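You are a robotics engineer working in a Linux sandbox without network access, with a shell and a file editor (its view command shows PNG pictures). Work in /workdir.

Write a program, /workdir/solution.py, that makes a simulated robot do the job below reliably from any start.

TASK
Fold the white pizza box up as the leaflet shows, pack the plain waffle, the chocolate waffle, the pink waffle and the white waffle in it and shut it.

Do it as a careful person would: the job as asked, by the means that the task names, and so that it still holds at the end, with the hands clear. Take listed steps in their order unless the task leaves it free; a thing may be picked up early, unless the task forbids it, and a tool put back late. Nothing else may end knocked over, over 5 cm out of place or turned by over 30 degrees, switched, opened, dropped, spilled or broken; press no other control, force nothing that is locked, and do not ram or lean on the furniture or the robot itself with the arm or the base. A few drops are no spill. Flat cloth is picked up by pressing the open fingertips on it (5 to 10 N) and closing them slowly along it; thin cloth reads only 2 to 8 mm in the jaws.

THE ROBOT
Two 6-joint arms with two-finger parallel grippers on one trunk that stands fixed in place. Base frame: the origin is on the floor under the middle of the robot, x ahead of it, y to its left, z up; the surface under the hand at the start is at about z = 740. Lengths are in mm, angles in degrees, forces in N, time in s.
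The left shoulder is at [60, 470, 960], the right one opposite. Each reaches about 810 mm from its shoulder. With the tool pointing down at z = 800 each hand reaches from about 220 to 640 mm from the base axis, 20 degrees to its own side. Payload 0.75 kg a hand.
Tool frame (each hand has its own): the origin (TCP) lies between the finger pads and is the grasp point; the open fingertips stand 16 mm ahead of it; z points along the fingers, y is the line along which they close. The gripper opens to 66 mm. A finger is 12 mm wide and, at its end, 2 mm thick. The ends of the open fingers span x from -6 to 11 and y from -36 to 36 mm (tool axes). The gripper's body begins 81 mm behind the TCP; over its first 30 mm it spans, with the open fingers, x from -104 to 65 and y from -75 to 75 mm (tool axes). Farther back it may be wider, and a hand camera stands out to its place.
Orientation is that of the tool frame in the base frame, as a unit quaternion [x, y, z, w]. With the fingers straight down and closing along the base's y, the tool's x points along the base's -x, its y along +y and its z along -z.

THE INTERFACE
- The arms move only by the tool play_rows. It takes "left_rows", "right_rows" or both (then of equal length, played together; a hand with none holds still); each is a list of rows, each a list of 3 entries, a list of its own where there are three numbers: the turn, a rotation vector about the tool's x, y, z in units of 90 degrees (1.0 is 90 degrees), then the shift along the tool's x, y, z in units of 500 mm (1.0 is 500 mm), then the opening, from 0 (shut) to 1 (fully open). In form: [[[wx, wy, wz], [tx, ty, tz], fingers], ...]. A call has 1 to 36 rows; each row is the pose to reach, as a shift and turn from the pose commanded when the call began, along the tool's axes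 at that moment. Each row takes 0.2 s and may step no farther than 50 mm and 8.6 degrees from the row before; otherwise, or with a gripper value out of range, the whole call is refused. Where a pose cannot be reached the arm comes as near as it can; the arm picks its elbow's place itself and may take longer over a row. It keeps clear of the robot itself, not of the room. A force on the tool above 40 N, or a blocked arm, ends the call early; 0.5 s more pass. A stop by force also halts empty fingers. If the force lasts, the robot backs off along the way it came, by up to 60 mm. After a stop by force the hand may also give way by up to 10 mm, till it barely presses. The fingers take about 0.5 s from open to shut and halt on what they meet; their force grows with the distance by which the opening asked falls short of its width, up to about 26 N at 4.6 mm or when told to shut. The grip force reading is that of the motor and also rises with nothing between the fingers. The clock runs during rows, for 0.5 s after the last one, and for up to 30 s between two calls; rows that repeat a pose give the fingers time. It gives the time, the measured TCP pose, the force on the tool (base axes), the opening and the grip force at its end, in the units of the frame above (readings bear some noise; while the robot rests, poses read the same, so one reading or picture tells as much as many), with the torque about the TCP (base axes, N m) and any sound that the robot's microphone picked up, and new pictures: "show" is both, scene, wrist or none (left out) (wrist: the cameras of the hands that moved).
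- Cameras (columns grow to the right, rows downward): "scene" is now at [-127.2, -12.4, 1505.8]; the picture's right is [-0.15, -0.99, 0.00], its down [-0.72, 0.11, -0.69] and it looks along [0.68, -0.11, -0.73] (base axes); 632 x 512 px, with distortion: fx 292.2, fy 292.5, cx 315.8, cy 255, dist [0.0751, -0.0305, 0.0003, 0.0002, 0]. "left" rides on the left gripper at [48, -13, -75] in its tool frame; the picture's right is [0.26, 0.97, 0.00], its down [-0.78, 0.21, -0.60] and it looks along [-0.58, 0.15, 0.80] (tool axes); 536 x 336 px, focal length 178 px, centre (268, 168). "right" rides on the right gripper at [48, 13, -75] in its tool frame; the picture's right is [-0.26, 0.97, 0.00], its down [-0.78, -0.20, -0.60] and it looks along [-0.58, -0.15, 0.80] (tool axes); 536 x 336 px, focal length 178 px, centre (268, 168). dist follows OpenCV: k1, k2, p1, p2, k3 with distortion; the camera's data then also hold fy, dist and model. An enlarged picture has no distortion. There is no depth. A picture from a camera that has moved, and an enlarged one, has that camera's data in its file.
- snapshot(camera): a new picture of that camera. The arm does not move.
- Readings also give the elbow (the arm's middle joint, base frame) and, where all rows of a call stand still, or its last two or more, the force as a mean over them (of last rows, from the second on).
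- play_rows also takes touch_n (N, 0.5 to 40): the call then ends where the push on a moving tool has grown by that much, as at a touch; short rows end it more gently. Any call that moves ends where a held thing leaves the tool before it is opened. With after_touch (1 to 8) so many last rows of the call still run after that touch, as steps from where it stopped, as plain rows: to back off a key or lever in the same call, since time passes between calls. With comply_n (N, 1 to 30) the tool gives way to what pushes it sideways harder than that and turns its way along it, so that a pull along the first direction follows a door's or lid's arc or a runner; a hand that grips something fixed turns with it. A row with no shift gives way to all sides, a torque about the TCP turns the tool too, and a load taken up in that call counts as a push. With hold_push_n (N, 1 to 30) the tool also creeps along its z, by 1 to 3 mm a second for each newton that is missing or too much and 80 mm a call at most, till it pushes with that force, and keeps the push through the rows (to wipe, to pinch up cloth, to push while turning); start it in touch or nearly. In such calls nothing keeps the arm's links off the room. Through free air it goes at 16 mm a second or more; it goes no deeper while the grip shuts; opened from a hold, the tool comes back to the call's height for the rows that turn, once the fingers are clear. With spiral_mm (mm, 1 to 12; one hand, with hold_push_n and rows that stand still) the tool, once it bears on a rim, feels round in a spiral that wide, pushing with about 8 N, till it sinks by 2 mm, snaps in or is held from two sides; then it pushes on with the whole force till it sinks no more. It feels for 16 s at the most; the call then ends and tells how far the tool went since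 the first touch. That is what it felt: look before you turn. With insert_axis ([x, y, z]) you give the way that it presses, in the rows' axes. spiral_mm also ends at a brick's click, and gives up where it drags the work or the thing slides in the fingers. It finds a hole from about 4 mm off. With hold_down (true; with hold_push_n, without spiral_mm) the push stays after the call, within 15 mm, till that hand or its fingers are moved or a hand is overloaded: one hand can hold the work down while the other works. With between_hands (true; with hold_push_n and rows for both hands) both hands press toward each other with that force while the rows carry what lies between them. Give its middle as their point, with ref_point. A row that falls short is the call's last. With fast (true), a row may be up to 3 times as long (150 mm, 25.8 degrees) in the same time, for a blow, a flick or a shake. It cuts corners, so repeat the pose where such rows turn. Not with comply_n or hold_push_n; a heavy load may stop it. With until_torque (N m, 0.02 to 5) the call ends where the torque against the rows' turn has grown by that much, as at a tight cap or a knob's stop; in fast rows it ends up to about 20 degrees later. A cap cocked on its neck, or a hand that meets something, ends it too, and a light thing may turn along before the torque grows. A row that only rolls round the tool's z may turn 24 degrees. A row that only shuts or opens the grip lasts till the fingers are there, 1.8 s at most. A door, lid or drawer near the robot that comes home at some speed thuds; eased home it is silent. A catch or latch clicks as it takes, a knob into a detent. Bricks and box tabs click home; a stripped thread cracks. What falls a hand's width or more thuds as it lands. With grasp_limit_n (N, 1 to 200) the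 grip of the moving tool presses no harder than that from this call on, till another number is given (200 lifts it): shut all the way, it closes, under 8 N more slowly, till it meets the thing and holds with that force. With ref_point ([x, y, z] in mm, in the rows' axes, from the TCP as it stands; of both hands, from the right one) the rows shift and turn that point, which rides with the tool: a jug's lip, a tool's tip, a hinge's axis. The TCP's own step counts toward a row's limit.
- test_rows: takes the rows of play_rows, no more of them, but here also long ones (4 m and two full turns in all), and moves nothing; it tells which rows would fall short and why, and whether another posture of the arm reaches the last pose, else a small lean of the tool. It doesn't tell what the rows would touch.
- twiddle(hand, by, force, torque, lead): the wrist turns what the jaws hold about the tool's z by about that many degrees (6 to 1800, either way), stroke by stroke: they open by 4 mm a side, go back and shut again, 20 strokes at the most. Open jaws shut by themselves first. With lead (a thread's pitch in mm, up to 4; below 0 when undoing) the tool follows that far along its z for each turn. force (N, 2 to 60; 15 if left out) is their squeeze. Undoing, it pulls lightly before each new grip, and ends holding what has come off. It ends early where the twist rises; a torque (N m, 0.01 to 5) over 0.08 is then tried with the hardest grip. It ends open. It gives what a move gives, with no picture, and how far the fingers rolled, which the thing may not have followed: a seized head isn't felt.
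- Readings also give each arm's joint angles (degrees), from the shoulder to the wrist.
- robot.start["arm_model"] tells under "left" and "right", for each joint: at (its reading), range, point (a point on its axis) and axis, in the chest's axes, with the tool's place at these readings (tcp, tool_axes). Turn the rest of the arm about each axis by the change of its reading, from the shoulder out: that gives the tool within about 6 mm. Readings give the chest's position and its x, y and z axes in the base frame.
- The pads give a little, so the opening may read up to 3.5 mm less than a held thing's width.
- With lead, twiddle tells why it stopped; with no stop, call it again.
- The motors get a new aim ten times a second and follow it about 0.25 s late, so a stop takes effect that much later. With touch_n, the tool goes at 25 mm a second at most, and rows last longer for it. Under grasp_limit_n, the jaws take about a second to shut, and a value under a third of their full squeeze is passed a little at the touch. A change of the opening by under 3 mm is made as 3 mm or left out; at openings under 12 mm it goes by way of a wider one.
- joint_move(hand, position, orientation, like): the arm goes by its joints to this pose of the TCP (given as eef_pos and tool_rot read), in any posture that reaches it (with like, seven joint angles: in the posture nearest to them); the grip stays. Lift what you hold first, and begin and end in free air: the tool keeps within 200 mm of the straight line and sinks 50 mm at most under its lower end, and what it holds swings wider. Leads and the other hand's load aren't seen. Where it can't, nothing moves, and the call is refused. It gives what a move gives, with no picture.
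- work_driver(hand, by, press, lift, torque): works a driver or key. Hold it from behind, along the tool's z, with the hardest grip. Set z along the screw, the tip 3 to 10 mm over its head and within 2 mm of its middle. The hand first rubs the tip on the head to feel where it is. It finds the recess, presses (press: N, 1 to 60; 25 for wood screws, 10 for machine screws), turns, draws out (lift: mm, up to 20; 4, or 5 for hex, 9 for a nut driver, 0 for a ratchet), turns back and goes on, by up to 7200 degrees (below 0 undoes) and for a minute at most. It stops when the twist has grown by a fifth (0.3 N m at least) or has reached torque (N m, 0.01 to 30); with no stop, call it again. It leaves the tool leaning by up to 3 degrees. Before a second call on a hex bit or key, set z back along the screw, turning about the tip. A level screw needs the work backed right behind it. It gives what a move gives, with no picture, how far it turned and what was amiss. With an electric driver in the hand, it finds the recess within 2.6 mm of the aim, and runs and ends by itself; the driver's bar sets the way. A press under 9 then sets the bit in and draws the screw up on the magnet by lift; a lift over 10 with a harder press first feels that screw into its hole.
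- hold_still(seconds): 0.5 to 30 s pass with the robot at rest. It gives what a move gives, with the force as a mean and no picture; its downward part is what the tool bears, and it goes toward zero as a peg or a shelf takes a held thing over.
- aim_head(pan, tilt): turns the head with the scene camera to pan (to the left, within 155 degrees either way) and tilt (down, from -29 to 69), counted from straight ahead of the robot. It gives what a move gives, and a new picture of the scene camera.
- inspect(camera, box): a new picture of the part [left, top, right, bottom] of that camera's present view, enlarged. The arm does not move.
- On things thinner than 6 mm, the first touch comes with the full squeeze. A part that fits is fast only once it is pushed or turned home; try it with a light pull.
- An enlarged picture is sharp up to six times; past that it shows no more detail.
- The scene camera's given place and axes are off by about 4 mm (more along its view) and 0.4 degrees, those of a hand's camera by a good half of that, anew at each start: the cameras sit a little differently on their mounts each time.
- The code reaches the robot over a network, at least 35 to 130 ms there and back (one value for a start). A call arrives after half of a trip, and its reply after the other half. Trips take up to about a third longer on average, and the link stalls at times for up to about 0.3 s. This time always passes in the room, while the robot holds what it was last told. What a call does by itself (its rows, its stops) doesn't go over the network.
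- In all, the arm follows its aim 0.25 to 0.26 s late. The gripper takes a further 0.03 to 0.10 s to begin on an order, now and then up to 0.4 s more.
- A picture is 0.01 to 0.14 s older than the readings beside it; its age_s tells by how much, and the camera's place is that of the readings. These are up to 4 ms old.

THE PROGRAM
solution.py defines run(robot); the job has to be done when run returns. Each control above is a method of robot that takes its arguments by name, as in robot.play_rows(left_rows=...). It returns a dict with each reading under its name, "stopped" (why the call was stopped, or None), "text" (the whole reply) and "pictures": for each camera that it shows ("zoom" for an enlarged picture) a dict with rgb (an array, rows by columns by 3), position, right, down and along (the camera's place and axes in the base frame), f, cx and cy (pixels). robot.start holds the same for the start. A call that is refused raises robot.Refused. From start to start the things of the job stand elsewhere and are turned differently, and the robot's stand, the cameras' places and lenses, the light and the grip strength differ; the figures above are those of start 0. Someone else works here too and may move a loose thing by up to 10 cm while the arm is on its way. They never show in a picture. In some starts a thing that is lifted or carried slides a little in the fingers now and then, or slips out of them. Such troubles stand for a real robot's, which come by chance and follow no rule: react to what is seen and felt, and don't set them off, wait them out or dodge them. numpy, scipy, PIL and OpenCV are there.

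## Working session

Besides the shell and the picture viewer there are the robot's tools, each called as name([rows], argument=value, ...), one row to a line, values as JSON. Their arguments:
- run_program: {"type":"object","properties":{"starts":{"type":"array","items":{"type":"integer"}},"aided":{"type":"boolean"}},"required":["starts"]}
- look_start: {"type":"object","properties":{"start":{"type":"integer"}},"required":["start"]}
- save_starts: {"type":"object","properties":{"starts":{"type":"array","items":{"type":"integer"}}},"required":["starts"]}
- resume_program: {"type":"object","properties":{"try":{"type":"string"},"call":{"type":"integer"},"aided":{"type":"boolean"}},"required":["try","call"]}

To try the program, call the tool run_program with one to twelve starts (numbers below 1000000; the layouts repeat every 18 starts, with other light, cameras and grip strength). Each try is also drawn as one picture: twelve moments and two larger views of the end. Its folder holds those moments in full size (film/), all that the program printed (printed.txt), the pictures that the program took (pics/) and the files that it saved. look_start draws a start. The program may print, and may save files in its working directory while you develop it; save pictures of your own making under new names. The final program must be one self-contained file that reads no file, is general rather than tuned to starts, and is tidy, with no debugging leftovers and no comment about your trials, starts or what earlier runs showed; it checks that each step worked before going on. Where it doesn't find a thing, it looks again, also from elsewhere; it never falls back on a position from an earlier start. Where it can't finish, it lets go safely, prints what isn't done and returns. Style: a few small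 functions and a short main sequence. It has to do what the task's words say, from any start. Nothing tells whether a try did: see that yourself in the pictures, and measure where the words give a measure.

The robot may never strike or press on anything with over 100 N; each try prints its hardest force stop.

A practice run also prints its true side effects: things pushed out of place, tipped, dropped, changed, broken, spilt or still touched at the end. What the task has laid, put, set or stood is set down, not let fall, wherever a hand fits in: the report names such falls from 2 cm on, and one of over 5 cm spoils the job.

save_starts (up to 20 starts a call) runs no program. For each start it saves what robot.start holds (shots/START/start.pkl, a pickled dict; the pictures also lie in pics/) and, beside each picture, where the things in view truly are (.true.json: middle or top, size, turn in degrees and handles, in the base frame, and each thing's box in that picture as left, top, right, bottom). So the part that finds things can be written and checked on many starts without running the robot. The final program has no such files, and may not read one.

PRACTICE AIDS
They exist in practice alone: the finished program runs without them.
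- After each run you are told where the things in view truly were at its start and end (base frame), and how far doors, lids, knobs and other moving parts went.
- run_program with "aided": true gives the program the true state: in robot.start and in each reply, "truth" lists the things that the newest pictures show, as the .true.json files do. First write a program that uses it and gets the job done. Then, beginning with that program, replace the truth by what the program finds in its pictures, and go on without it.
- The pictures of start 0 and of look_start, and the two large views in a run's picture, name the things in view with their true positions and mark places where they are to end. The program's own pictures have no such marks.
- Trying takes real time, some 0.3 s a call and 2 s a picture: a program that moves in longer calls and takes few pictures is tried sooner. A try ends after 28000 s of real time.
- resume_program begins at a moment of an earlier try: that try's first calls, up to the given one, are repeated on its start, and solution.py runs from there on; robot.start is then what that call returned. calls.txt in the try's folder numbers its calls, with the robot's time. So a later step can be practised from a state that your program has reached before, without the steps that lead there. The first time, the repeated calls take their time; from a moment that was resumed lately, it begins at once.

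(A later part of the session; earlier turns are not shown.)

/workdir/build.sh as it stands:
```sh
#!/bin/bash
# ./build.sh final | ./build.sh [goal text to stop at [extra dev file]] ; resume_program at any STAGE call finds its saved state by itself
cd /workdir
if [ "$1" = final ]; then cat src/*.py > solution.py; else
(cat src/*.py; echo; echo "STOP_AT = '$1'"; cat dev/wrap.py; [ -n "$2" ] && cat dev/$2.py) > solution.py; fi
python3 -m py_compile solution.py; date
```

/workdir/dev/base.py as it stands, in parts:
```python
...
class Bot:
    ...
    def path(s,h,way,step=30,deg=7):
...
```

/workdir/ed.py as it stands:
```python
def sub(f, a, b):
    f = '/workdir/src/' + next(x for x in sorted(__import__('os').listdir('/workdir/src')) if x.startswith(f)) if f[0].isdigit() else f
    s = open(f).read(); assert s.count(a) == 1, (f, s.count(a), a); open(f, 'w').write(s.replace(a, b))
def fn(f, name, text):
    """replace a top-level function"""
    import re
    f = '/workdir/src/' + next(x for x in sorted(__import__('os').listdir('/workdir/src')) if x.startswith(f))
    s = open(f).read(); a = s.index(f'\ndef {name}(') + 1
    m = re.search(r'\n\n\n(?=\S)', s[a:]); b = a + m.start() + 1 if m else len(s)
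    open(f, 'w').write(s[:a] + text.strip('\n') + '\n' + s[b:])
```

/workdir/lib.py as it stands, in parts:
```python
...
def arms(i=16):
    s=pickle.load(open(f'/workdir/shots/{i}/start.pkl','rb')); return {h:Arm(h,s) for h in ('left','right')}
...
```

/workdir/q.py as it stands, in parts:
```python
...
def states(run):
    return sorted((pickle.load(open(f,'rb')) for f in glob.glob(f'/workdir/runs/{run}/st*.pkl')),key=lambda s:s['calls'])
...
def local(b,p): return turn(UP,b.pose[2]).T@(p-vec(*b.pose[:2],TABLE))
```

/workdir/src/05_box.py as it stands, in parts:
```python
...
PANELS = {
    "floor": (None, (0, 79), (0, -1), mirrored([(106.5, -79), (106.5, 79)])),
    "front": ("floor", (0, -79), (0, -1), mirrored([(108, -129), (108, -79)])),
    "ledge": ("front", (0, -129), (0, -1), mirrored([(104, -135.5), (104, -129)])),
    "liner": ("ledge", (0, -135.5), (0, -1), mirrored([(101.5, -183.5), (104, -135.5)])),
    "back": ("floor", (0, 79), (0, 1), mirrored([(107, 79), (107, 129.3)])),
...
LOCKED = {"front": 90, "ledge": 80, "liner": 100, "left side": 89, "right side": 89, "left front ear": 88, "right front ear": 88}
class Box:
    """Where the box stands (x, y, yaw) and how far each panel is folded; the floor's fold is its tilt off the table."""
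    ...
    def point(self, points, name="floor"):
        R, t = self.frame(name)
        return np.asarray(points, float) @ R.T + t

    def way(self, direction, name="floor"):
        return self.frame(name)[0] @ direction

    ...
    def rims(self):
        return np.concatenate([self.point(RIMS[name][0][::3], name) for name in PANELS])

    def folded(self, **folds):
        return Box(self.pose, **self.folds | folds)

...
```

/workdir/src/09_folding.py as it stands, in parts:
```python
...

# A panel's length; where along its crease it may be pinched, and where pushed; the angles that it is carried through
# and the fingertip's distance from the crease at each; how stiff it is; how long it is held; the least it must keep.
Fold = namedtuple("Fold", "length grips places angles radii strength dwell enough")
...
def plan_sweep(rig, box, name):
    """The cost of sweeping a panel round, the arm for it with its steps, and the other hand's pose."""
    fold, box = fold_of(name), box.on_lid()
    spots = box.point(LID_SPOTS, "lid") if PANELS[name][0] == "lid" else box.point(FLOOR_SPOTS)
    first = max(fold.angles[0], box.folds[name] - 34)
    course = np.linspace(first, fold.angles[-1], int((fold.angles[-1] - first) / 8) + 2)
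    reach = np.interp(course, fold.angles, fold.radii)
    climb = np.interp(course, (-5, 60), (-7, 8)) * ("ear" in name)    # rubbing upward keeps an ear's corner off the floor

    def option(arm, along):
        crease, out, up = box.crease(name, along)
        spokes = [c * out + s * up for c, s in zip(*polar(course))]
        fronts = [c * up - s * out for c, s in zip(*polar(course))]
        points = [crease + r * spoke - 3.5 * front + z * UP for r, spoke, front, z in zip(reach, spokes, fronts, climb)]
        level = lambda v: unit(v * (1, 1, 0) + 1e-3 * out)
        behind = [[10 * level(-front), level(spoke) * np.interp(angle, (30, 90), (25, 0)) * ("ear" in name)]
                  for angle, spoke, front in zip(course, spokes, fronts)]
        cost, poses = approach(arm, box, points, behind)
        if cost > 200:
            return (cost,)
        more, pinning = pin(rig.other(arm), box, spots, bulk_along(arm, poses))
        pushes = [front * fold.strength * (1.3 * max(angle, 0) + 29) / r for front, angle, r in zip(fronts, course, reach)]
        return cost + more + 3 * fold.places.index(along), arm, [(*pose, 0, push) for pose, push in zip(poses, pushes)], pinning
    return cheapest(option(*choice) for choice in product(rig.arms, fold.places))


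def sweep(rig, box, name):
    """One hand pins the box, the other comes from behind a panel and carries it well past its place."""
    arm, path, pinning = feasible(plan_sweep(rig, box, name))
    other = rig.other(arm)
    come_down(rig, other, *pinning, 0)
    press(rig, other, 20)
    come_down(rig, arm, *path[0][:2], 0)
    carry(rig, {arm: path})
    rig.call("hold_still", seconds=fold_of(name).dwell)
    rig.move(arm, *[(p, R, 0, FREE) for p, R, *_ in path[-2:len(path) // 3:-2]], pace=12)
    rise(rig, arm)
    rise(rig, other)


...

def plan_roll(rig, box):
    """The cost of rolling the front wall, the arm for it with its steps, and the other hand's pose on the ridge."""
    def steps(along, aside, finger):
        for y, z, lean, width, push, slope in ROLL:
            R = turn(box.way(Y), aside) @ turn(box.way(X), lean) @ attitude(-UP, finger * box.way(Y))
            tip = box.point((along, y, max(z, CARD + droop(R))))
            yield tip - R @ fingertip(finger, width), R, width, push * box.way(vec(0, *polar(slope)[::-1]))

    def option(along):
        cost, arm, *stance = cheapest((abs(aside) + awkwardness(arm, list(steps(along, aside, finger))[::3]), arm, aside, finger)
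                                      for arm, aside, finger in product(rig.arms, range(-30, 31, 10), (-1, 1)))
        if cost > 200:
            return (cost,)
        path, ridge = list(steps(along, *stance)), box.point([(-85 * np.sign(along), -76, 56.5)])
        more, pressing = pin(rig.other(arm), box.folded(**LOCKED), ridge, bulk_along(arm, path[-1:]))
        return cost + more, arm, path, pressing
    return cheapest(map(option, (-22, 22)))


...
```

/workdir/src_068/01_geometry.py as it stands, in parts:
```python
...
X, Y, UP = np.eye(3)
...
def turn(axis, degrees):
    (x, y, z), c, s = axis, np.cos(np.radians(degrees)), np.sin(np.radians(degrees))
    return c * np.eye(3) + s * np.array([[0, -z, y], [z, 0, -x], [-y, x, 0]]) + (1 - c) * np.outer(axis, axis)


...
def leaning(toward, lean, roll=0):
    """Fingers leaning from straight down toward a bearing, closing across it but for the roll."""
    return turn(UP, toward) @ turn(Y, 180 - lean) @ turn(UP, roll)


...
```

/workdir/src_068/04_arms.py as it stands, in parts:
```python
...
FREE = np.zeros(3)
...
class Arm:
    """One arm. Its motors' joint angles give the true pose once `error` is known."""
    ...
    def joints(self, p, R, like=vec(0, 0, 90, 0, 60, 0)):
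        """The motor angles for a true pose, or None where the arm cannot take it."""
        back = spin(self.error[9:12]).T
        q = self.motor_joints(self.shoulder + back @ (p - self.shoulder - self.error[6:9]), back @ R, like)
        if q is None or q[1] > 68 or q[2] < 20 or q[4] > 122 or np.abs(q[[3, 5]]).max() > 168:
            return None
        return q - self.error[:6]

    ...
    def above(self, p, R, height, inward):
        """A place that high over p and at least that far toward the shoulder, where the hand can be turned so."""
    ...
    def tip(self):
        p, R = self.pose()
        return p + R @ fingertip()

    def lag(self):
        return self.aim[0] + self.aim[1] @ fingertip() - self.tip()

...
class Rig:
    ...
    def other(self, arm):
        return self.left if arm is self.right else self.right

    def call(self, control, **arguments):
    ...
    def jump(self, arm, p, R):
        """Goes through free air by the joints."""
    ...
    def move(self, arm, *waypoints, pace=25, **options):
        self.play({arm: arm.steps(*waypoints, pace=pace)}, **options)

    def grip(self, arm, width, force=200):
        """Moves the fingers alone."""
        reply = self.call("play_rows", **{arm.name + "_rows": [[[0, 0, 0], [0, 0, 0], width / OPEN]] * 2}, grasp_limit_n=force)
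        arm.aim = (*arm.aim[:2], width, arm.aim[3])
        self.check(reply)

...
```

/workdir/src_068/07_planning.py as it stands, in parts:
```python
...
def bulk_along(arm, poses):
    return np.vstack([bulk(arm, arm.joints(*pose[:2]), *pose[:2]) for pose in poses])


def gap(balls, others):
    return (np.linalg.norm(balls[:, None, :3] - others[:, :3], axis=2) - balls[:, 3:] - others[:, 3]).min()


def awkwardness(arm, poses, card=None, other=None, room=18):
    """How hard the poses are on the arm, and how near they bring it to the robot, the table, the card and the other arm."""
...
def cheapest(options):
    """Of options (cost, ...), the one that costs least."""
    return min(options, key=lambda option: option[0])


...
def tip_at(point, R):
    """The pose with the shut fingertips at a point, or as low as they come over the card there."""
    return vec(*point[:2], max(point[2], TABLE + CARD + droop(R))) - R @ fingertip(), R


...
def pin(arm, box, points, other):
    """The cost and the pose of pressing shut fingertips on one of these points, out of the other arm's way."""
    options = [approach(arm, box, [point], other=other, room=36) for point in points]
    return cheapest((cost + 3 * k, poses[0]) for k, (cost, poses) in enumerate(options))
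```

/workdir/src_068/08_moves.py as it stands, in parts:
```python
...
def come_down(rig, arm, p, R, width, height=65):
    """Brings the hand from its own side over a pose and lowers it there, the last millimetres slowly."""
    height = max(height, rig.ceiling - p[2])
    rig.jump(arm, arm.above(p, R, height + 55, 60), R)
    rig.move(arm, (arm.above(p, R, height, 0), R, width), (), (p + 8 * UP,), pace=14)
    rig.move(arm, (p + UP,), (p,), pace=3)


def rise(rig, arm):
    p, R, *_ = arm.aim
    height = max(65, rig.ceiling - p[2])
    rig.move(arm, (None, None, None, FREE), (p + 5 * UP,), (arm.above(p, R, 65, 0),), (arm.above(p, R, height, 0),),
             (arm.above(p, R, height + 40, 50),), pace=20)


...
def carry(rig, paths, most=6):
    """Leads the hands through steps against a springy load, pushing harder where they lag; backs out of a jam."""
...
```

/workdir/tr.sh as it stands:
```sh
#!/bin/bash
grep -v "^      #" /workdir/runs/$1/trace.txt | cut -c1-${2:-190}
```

```bash
cd /workdir && python3 - <<'E'
from ed import *
sub('09','''# A panel's length; where along its crease it may be pinched, and where pushed; the angles that it is carried through
# and the fingertip's distance from the crease at each; how stiff it is; how long it is held; the least it must keep.''','''# A panel's length; where along its crease it may be pinched, and where pushed; the angles that it is carried through
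# and the fingertip's distance from the crease at each; how stiff it is; how long it is held; the least it must keep.''')
sub('09','''    first = max(fold.angles[0], box.folds[name] - 34)
    course = np.linspace(first, fold.angles[-1], int((fold.angles[-1] - first) / 8) + 2)''','''    first = max(fold.angles[0], box.folds[name] - 34) if "ear" in name else fold.angles[0]
    course = np.r_[first, np.linspace(first + 4, fold.angles[-1], int((fold.angles[-1] - first) / 8) + 1)]''')
sub('09','''    carry(rig, {arm: path})
    rig.call("hold_still"''','''    rig.move(arm, path[1][:2], (), pace=4)
    carry(rig, {arm: path[1:]})
    rig.call("hold_still"''')
sub('09','''        path, ridge = list(steps(along, *stance)), box.point([(-85 * np.sign(along), -76, 56.5)])
        more, pressing = pin(rig.other(arm), box.folded(**LOCKED), ridge, bulk_along(arm, path[-1:]))
        return cost + more, arm, path, pressing''','''        path = list(steps(along, *stance))
        more, pressing = plan_ridge(rig.other(arm), box.folded(**LOCKED), -85 * np.sign(along), bulk_along(arm, path[-1:]))
        return cost + more, arm, path, pressing''')
sub('09','''def plan_roll(rig, box):''','''def plan_ridge(arm, box, along, other):
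    """The cost and the pose of pressing on the front wall, with the fingers' end level and as far as may be across it."""
    card, ridge = box.rims(), box.point((along, -76, 56.5))
    poses = [tip_at(ridge, leaning(*each)) for each in product(range(0, 360, 6), range(14, 51, 6), (-90, 90))]
    return cheapest((awkwardness(arm, [(p, R)], card, other, 36) + 40 * abs(R[:, 0] @ box.way(X)) + 20 * abs(R[2, 1]), (p, R))
                    for p, R in poses)


def plan_roll(rig, box):''')
E
cat st.py; python3 - <<'E'
from q import *
import time
class Rg: pass
for errs in ('068_start39','068_start50','068_start37'):
  S=states(errs)[0]
  rig=Rg(); rig.arms=Arm('left',start),Arm('right',start); rig.other=lambda a: rig.arms[a is rig.arms[0]]
  for a,s in zip(rig.arms,S['arms']): a.error=s[0]
  for pose in ((420,125,182),(420,135,186),(420,160,196),(420,135,195),(410,135,195),(390,20,0),(390,50,0)):
    box=Box(pose,**{k:89 for k in PANELS if 'side' in k or 'ear' in k},liner=20); t=time.time()
    c,arm,path,(p,R)=plan_roll(rig,box); o=rig.other(arm); Rb=turn(UP,box.pose[2]).T@R
    print(errs[-2:],pose,round(c),arm.name,local(box,p),'lean %.0f'%np.degrees(np.arccos(-R[2,2])),'x',Rb[:,0].round(2).tolist(),o.joints(p,R),'gap %.0f'%gap(bulk_along(o,[(p,R)]),bulk_along(arm,path[-1:])),'%.1fs'%(time.time()-t))
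E
```

```text
from q import *
import time
rig=Rig.__new__(Rig); rig.arms=rig.left,rig.right=Arm('left',start),Arm('right',start)
UPS={f'{h} {k}':90 for h in ('left','right') for k in ('side','front ear','back ear')}
for pose in eval(sys.argv[1]):
    box=Box(pose,**UPS,liner=20); t=time.time(); o=plan_roll(rig,box); t=time.time()-t
    print(pose,round(min(o[0],999)),*([o[1].name,local(box,o[2][-1][0]),local(box,o[3][0]),-o[3][1][:,2]] if len(o)>1 else []),f'{t:.1f}s', round(min(999,plan_pinch(rig,box,'liner')[0])))
39 (420, 125, 182) 61 left [ 89.4 -66.4  67.1] lean 44 x [0.79, -0.62, -0.0] [ 71.4  61.7  46.9 -23.7  31.4 125.5] gap 50 0.8s
39 (420, 135, 186) 60 left [ 90.  -66.7  67.1] lean 44 x [0.74, -0.67, -0.0] [ 71.9  62.3  45.6 -24.   32.2 126. ] gap 52 0.8s
39 (420, 160, 196) 60 left [ 91.6 -67.7  67.1] lean 44 x [0.62, -0.79, -0.0] [ 73.1  63.8  42.6 -24.3  34.1 126.8] gap 56 0.8s
39 (420, 135, 195) 51 left [ 91.4 -67.6  67.1] lean 44 x [0.63, -0.78, -0.0] [ 72.4  57.4  55.6 -28.2  27.8 131. ] gap 56 0.8s
39 (410, 135, 195) 51 left [ 90.5 -67.   67.1] lean 44 x [0.71, -0.71, -0.0] [ 71.8  55.8  58.9 -20.7  23.7 119.8] gap 53 0.8s
39 (390, 20, 0) 12 right [-90.1 -78.5  70.4] lean 20 x [-0.0, 1.0, -0.0] [ 71.8  51.4  58.6 -20.4  65.5 -10.3] gap 34 1.1s
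39 (390, 50, 0) 20 right [-90.1 -78.5  70.4] lean 20 x [-0.0, 1.0, -0.0] [ 70.8  45.3  70.6 -21.4  59.7  -8.9] gap 34 1.2s
50 (420, 125, 182) 58 left [ 89.4 -66.4  67.1] lean 44 x [0.79, -0.62, -0.0] [ 71.2  60.4  49.3 -24.   28.5 127.3] gap 50 0.8s
50 (420, 135, 186) 57 left [ 90.  -66.7  67.1] lean 44 x [0.74, -0.67, -0.0] [ 71.8  60.9  48.1 -24.2  29.3 127.8] gap 52 0.8s
50 (420, 160, 196) 55 left [ 91.6 -67.7  67.1] lean 44 x [0.62, -0.79, -0.0] [ 73.   62.3  45.3 -24.5  31.1 128.6] gap 56 0.8s
50 (420, 135, 195) 46 left [ 90.5 -67.   67.1] lean 44 x [0.71, -0.71, -0.0] [ 70.7  55.5  59.2 -18.9  21.5 118.8] gap 53 0.8s
50 (410, 135, 195) 46 left [ 90.5 -67.   67.1] lean 44 x [0.71, -0.71, -0.0] [ 71.6  54.8  60.7 -21.1  21.2 121.6] gap 53 0.8s
50 (390, 20, 0) 15 right [-90.1 -78.5  70.4] lean 20 x [-0.0, 1.0, -0.0] [ 73.7  53.3  54.6 -25.2  66.8 -14.1] gap 34 1.0s
50 (390, 50, 0) 17 right [-90.1 -78.5  70.4] lean 20 x [-0.0, 1.0, -0.0] [ 72.7  46.7  67.4 -26.2  60.6 -12.6] gap 34 1.1s
37 (420, 125, 182) 60 left [ 89.4 -66.4  67.1] lean 44 x [0.79, -0.62, -0.0] [ 70.4  61.8  47.2 -22.9  30.6 119.2] gap 50 0.8s
37 (420, 135, 186) 58 left [ 90.7 -65.9  66. ] lean 50 x [0.74, -0.67, -0.0] [ 71.4  60.1  54.2 -38.5  21.9 135.1] gap 57 0.8s
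37 (420, 160, 196) 56 left [ 92.4 -67.   66. ] lean 50 x [0.62, -0.79, -0.0] [ 72.7  61.2  51.9 -38.3  23.5 135.5] gap 61 0.7s
37 (420, 135, 195) 46 left [ 91.4 -67.6  67.1] lean 44 x [0.63, -0.78, -0.0] [ 71.4  57.5  56.  -27.5  26.9 124.9] gap 56 0.8s
37 (410, 135, 195) 47 left [ 91.4 -67.6  67.1] lean 44 x [0.63, -0.78, -0.0] [ 72.4  56.8  57.5 -29.5  26.6 127.5] gap 56 0.8s
37 (390, 20, 0) 19 right [-90.3 -78.   70.4] lean 20 x [0.1, 0.99, -0.0] [ 72.   52.6  56.5 -22.9  64.9 -16.6] gap 35 1.0s
37 (390, 50, 0) 71 right [-91.9 -74.9  69.8] lean 26 x [0.5, 0.87, -0.0] [ 70.4  39.9  83.3 -28.9  40.4 -32.1] gap 20 1.1s
```

```bash
cd /workdir && ./tr.sh 068_start42 170 | awk '/lock the front wall/{p=1} p' | grep -v cost | head -22 | sed 's/[rl][fb]e=[0-9]* //g'; python3 roll_an.py 3 068_start42 | grep -v " car " | cut -c1-100 | tail -60; grep -n "TRUE" runs/068_start39/trace.txt | tail; tail -5 runs/068_start39/printed.txt
```

```text
STAGE 1_0 call 282 t=540 lock the front wall
STAGE 2_0 call 282 t=540 get the liner off the table
  LOOK #295 0.90 [429.1 112.2 178.4] liner=16 rs=76 ls=90 | off [ 2.1 -2.8  0.4] 
STAGE 2_0 call 295 t=569 square the sides
  LOOK #306 0.91 [420.  122.8 181.5] liner=16 rs=89 ls=90 | off [ 2.  -2.2  0.5] liner=6
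  TROUBLE Trouble the front wall has not rolled over @ act>roll_over
  LOOK #347 0.94 [420.5 120.3 180.7] front=90 ledge=80 liner=95 rs=88 ls=91 | off [ 2.5 -2.7 -0.3] 
STAGE 1_1 call 347 t=656 lock the front wall
   STOP #405 ['click_tabs', 'act'] stopped in row 1 (right hand): the force on the tool passed its limit at 40 N (the readings are from after the
  TROUBLE Trouble stopped in row 1 (right hand): the force on the tool passed its limit at 40 N (the readings are from after the stop); th @ act>click_tabs>grip>check
  LOOK #416 0.84 [415.3 124.5 179.3] front=90 ledge=80 liner=98 rs=87 ls=90 | off [ 2.3 -2.5  0.3] 
STAGE 1_2 call 416 t=764 lock the front wall
   TEXT #443 ['roll_over', 'act'] heard: click, click
  LOOK #449 0.85 [417.  125.4 179.4] front=90 ledge=80 liner=99 rs=87 ls=90 | off [ 2.  -2.6  0.4] 
STAGE 1_0 call 449 t=823 get the right wing off the table
  LOOK #462 0.83 [422.2 124.9 180. ] front=89 ledge=80 liner=102 rs=87 rw=16 ls=90 | off [ 2.2 -3.1  0. ] 
STAGE 1_0 call 462 t=854 get the left wing off the table
STAGE 2_0 call 462 t=854 move the box
  LOOK #473 0.84 [385.3 125.2 180.5] front=90 ledge=80 liner=99 rs=88 rw=16 ls=90 | off [ 2.3 -2.8  0.5] 
  LOOK #486 0.84 [382.7 123.6 176.8] front=90 ledge=80 liner=99 rs=88 rw=21 ls=90 lw=15 | off [ 1.7 -2.4 -0.2] 
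STAGE 1_1 call 486 t=904 get the left wing off the table
  LOOK #499 0.87 [380.9 123.9 174.2] front=90 ledge=80 liner=98 rs=88 rw=17 ls=90 lw=29 | off [ 1.9 -3.1  0.2] rfe=-9
== 068_start42
--
333 rol w21 in(-55,18) out(-76,18) F(7,2)
334 rol w20 in(-57,18) out(-77,18) F(-1,7)
335 rol w19 in(-58,18) out(-77,18) F(8,0)
336 rol w15 in(-62,18) out(-77,18) F(6,-1)
--
374 rol w8 in(-71,9) out(-79,9) F(7,-2)
380 cli w8 in(-74,12) out(-82,12) F(2,-2) o[ 86.7 -77.4  62.2] F2
381 cli w8 in(-73,12) out(-82,12) F(2,-3) o[ 84.  -77.5  58.9] F2
382 cli w8 in(-74,12) out(-82,12) F(2,-5) o[ 85.7 -75.8  53.2] F10
383 cli w8 in(-74,12) out(-83,12) F(2,-6) o[ 85.5 -73.8  51. ] F15
384 cli w8 in(-75,12) out(-83,12) F(2,-3) o[ 84.  -67.7  37.2] F17
385 cli w12 in(-73,12) out(-84,12) F(4,-2) o[ 84.  -67.   35.7] F18
386 cli w8 in(-74,13) out(-83,13) F(1,-0) o[ 84.2 -67.   35.6] F18
387 cli w12 in(-72,13) out(-84,13) F(1,-2) o[ 84.1 -66.8  35.3] F18
388 cli w8 in(-74,13) out(-82,13) F(1,0) o[ 84.1 -66.7  35.2] F18
389 cli w8 in(-75,13) out(-84,14) F(-0,0) o[ 86.3 -78.5  68. ] F-4
390 cli w8 in(-75,14) out(-84,14) F(-0,0) o[ 84.5 -73.4  60.8] F1
391 cli w8 in(-75,14) out(-84,14) F(-1,0) o[ 83.7 -74.7  59.1] F2
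392 cli w8 in(-75,14) out(-83,14) F(1,-1) o[ 87.5 -68.2  39.3] F4
393 cli w8 in(-75,14) out(-83,14) F(-0,-0) o[ 87.9 -68.3  38.8] F12
394 cli w8 in(-75,14) out(-83,14) F(0,-0) o[ 86.7 -67.4  37.8] F16
395 cli w11 in(-73,14) out(-84,14) F(2,-2) o[ 85.8 -65.9  36.6] F16
396 cli w8 in(-74,14) out(-82,14) F(1,0) o[ 85.8 -65.8  36.4] F18
397 cli w12 in(-72,15) out(-84,15) F(2,-2) o[ 85.4 -65.2  36. ] F17
398 cli w8 in(-74,15) out(-82,15) F(1,-0) o[ 85.3 -65.   35.8] F18
399 cli w8 in(-74,15) out(-82,15) F(2,1) o[ 84.3 -75.6  68.6] F-4
400 cli w8 in(-74,15) out(-82,15) F(2,-1) o[ 84.9 -80.2  62.2] F2
401 cli w8 in(-74,15) out(-82,15) F(2,0) o[ 84.2 -81.2  59.6] F2
402 cli w8 in(-74,15) out(-82,15) F(1,-0) o[ 84.8 -80.3  56.4] F12
403 cli w8 in(-74,15) out(-83,15) F(0,-0) o[ 85.1 -77.6  53.4] F17
404 cli w8 in(-74,15) out(-83,15) F(1,1) o[ 85.4 -77.6  53.2] F24
405 cli w11 in(-74,15) out(-85,15) F(-1,-0) o[ 82.5 -69.4  34.4] F-1
--
443 rol w8 in(-69,11) out(-78,11) F(6,1) CLICK
112:      #98 176s inspe sighting<sighting TRUE rfe=-22
Stopped: could not lock the front wall. Not done: folding the tray, folding the lid, packing the waffles, shutting the box.
END t=1702 calls=1016 retries=['get right side off x2', 'get left side off x2', 'fold right front ear x2', 'get liner off table x3', 'lock front wall x6']
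```

```bash
cd /workdir && cp src/09_folding.py /tmp/09_old.py && python3 - <<'E'
from ed import *
fn('09','click_tabs','''
def click_tabs(rig, box, arm, p, R):
    """The other hand presses on the ridge of the pinched wall, and the pinch is eased until the tabs find their slots."""
    other, inward = rig.other(arm), box.way(Y)
    rig.jump(other, other.above(*other.aim[:2], 30, 80), other.aim[1])
    come_down(rig, other, p + 10 * UP, R, 0, 40)
    for offset in (0.5, -2, 3, -1):
        ridge = p + inward * (offset + (arm.tip() - box.point((0, -76, 0))) @ inward)
        rig.move(other, (ridge + 10 * UP,), (ridge + 6 * UP,), (), pace=3)
        ridge += inward * (other.lag() @ inward)
        rig.move(other, (ridge + 6 * UP,), (ridge + 2 * UP,), pace=2)
        for force in (7, 14, 19, 24):
            rig.move(other, (ridge - force / 10 * UP, None, None, -force * UP), (), pace=2)
            for width in (11, 0) if force > 10 else ():
                if not rig.clicks:
                    rig.grip(arm, width)
            if rig.clicks or other.lag()[2] > 8:
                break
        rig.move(other, (ridge, None, None, FREE), (ridge + 10 * UP,), pace=3)
        if rig.clicks:
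            break
    rise(rig, other)
''')
E
./build.sh "wing off"; grep STAGE runs/068_start50/trace.txt | tail -12
```

```text
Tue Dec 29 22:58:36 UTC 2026
STAGE 1_0 call 284 t=528 fold the left back ear
STAGE 1_0 call 310 t=573 lock the front wall
STAGE 2_0 call 310 t=573 get the liner off the table
STAGE 3_0 call 310 t=573 move the box
STAGE 2_1 call 334 t=621 get the liner off the table
STAGE 1_1 call 446 t=797 lock the front wall
STAGE 1_2 call 544 t=940 lock the front wall
STAGE 1_3 call 593 t=1017 lock the front wall
STAGE 2_0 call 593 t=1017 move the box
STAGE 1_4 call 702 t=1179 lock the front wall
STAGE 1_5 call 801 t=1337 lock the front wall
STAGE 2_0 call 801 t=1337 move the box
```

resume_program(try="068_start50", call=334, aided=true)

```text
start 50: the program ran to its end; ended at 745 s after 65 calls; force stops 1, the hardest at 40 N; side effects: none; picture: runs/069_start50/film.png
truly, at the start (base frame, mm): white pizza box middle [383.0, 198.0, 741.0], turned -173.0 degrees; plain waffle middle [764.0, -264.0, 760.0], turned 96.0 degrees; white pizza box inside top [384.0, 196.0, 743.0], turned -173.0 degrees; chocolate waffle middle [680.0, -268.0, 760.0], turned 89.0 degrees; pink waffle middle [596.0, -273.0, 760.0], turned 95.0 degrees; white waffle middle [512.0, -277.0, 760.0], turned 91.0 degrees; white pizza box right back ear middle [266.0, 79.0, 741.0], turned to 0.0 degrees (shut 90.0, open 0.0); power valve middle [400.0, -403.0, 792.0], turned -90.0 degrees; white pizza box right side middle [253.0, 182.0, 741.0], turned to 0.0 degrees (shut 90.0, open 0.0); small valve middle [310.0, -395.0, 778.0], turned -90.0 degrees; power valve middle [465.0, -403.0, 792.0], turned -90.0 degrees; white pizza box lid flap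 middle [420.0, -98.0, 741.0], turned to 0.0 degrees (shut 90.0, open 0.0); white pizza box right lid wing middle [289.0, -22.0, 741.0], turned to 0.0 degrees (shut 90.0, open 0.0); white pizza box back wall middle [396.0, 94.0, 741.0], turned to -0.0 degrees (shut 90.0, open 0.0); small valve middle [310.0, -445.0, 778.0], turned -90.0 degrees; power valve middle [530.0, -403.0, 792.0], turned -90.0 degrees
truly, at the end (base frame, mm): white pizza box middle [418.0, 110.0, 742.0], turned -178.0 degrees; plain waffle middle [764.0, -264.0, 760.0], turned 96.0 degrees; white pizza box inside top [419.0, 108.0, 743.0], turned -178.0 degrees; chocolate waffle middle [680.0, -268.0, 760.0], turned 89.0 degrees; pink waffle middle [596.0, -273.0, 760.0], turned 95.0 degrees; white waffle middle [512.0, -277.0, 760.0], turned 91.0 degrees; small valve middle [310.0, -395.0, 778.0], turned -90.0 degrees; small valve middle [310.0, -445.0, 778.0], turned -90.0 degrees; power valve middle [400.0, -403.0, 792.0], turned -90.0 degrees; small valve middle [310.0, -495.0, 778.0], turned -90.0 degrees; ball castor middle [332.0, 418.0, 753.0], turned -90.0 degrees; small valve middle [400.0, -468.0, 778.0], turned -90.0 degrees; small valve block middle [310.0, -445.0, 748.0], turned -90.0 degrees; wheel unit middle [332.0, 486.0, 769.0], turned -90.0 degrees; power valve middle [465.0, -403.0, 792.0], turned -90.0 degrees; rectifier valve middle [465.0, -468.0, 792.0], turned -90.0 degrees
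truly, parts that move: white pizza box right back ear turns from 90 (shut) to 0 (open) degrees: 0 at the start, -29 to 160.1 on the way, 88.5 at the end; white pizza box right side turns from 90 (shut) to 0 (open) degrees: 0 at the start, 0 to 147 on the way, 88.9 at the end; white pizza box lid flap turns from 90 (shut) to 0 (open) degrees: 0 at the start, 0 to 0 on the way, 0 at the end; white pizza box right lid wing turns from 90 (shut) to 0 (open) degrees: 0 at the start, 0 to 0.1 on the way, 0.1 at the end; white pizza box back wall turns from 90 (shut) to 0 (open) degrees: -0 at the start, -0.6 to 4.7 on the way, -0 at the end; white pizza box inner wall turns from 90 (shut) to 0 (open) degrees: -0 at the start, -0 to 133.7 on the way, 100.5 at the end; white pizza box wall top turns from 90 (shut) to 0 (open) degrees: -0 at the start, -0 to 80.3 on the way, 78.5 at the end; white pizza box right front ear turns from 90 (shut) to 0 (open) degrees: -0 at the start, -29 to 156.5 on the way, 89.6 at the end
resumed (620.8, [-134.0, -0.1, 1494.7]) (620.7, [-134.0, -0.1, 1494.7]) 334 0.2
END t=744 calls=399 retries=None
```

```bash
cd /workdir; ./tr.sh 069_start50 200; python3 roll_an.py 1 069_start50 | cut -c1-100
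```

```text
STAGE 1_0 call 334 t=0 lock the front wall
STAGE 2_0 call 334 t=0 get the liner off the table
    cost pinch_up act 0 ['left', 0, 0, 1]
  LOOK #347 0.89 [415.3 109.  181.3] liner=19 rs=87 rfe=90 rbe=87 ls=87 lfe=86 lbe=86 | off [-0.7  4.   0.3] 
    cost act w 51 ['left', '.', '.']
    cost roll_over act 11 ['.']
   STOP #372 ['carry', 'roll_over'] stopped in row 3 (left hand): the held thing left the tool; the commanded pose is now the measured one
   TEXT #392 ['click_tabs', 'act'] heard: click, click
  LOOK #399 0.82 [417.  114.  182.2] front=90 ledge=80 liner=100 rs=89 rfe=88 rbe=89 ls=89 lfe=88 lbe=87 | off [-1.   4.   0.2] 
STAGE 1_0 call 399 t=744 get the right wing off the table
END t=744 calls=399 retries=None
== 069_start50
--
357 car w0 in(-174,11) out(-174,11) F(-1,-5)
358 car w0 in(-162,31) out(-162,31) F(-3,-4)
359 car w0 in(-143,50) out(-143,50) F(-3,-4)
360 car w0 in(-122,65) out(-122,65) F(-5,-2)
361 car w0 in(-98,73) out(-98,73) F(-6,5)
362 car w16 in(-81,75) out(-94,66) F(-2,6)
363 car w66 in(-75,75) out(-128,35) F(-1,6)
364 car w60 in(-78,72) out(-116,26) F(-2,7)
365 car w43 in(-69,71) out(-98,40) F(-3,-1)
366 car w36 in(-59,68) out(-86,44) F(-3,0)
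367 car w35 in(-50,57) out(-83,43) F(-3,6)
368 car w33 in(-49,48) out(-81,40) F(-4,5)
369 car w33 in(-50,37) out(-83,34) F(-3,5)
370 car w27 in(-53,28) out(-80,27) F(-1,6)
371 car w25 in(-53,22) out(-78,22) F(-1,7)
372 car w21 in(-57,15) out(-78,14) F(4,2)
373 car w21 in(-61,12) out(-81,12) F(3,5)
374 car w20 in(-61,11) out(-81,12) F(2,5)
375 rol w8 in(-69,10) out(-77,10) F(10,-5)
381 cli w8 in(-75,11) out(-83,11) F(3,-3) o[ 84.8 -78.4  62.2] F2
382 cli w8 in(-75,11) out(-83,11) F(3,-5) o[ 84.9 -77.1  57.3] F3
383 cli w8 in(-75,11) out(-83,11) F(4,-4) o[ 85.5 -76.9  55.9] F12
384 cli w8 in(-75,11) out(-83,11) F(2,-5) o[ 85.6 -77.   55.7] F15
385 cli w9 in(-75,11) out(-84,11) F(2,-5) o[ 84.9 -76.8  55.1] F16
386 cli w9 in(-75,12) out(-84,12) F(2,-0) o[ 85.1 -76.8  55.1] F15
387 cli w9 in(-75,12) out(-84,12) F(3,-1) o[ 85.3 -76.6  55. ] F19
388 cli w10 in(-74,12) out(-84,12) F(2,-5) o[ 85.5 -76.1  54.5] F19
389 cli w8 in(-75,12) out(-84,12) F(1,-0) o[ 85.5 -76.   54.4] F19
390 cli w8 in(-75,12) out(-84,12) F(0,-1) o[ 85.6 -76.   54.2] F24
391 cli w11 in(-74,12) out(-85,12) F(3,-3) o[ 85.4 -75.   53.4] F20
392 cli w8 in(-75,12) out(-84,12) F(3,-0) o[ 85.5 -74.9  53.2] F23 CLICK
393 cli w8 in(-75,12) out(-84,12) F(1,1) o[ 85.1 -79.2  69.7] F-4
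```

```bash
cd /workdir; ls; wc -l src/*.py; cat build.sh
```

```text
__pycache__
build.sh
cal1.py
cal2.py
calfit.py
cl_an.py
dev
dry.py
dry2.py
ed.py
ff.py
idfit.py
kfit.py
lay.py
lib.py
lookpic.py
looks.py
mk.sh
mont.py
ov.py
p1.py
p2.py
p3.py
p4.py
p5.py
pics
pin_an.py
pnp.py
q.py
rect.py
roll_an.py
runs
shots
solution.py
src
src_054
src_055
src_057
src_059
src_068
st.py
start0
sw_an.py
t1.py
t2.py
t3.py
t4.py
tr.sh
wz.py
   85 src/01_geometry.py
   66 src/02_cameras.py
   65 src/03_blank.py
  252 src/04_arms.py
  228 src/05_box.py
  121 src/06_measuring.py
   90 src/07_planning.py
  150 src/08_moves.py
  235 src/09_folding.py
   94 src/10_lid.py
  149 src/11_waffles.py
   50 src/12_main.py
 1585 total
#!/bin/bash
# ./build.sh final | ./build.sh [goal text to stop at [extra dev file]] ; resume_program at any STAGE call finds its saved state by itself
cd /workdir
if [ "$1" = final ]; then cat src/*.py > solution.py; else
(cat src/*.py; echo; echo "STOP_AT = '$1'"; cat dev/wrap.py; [ -n "$2" ] && cat dev/$2.py) > solution.py; fi
python3 -m py_compile solution.py; date
```

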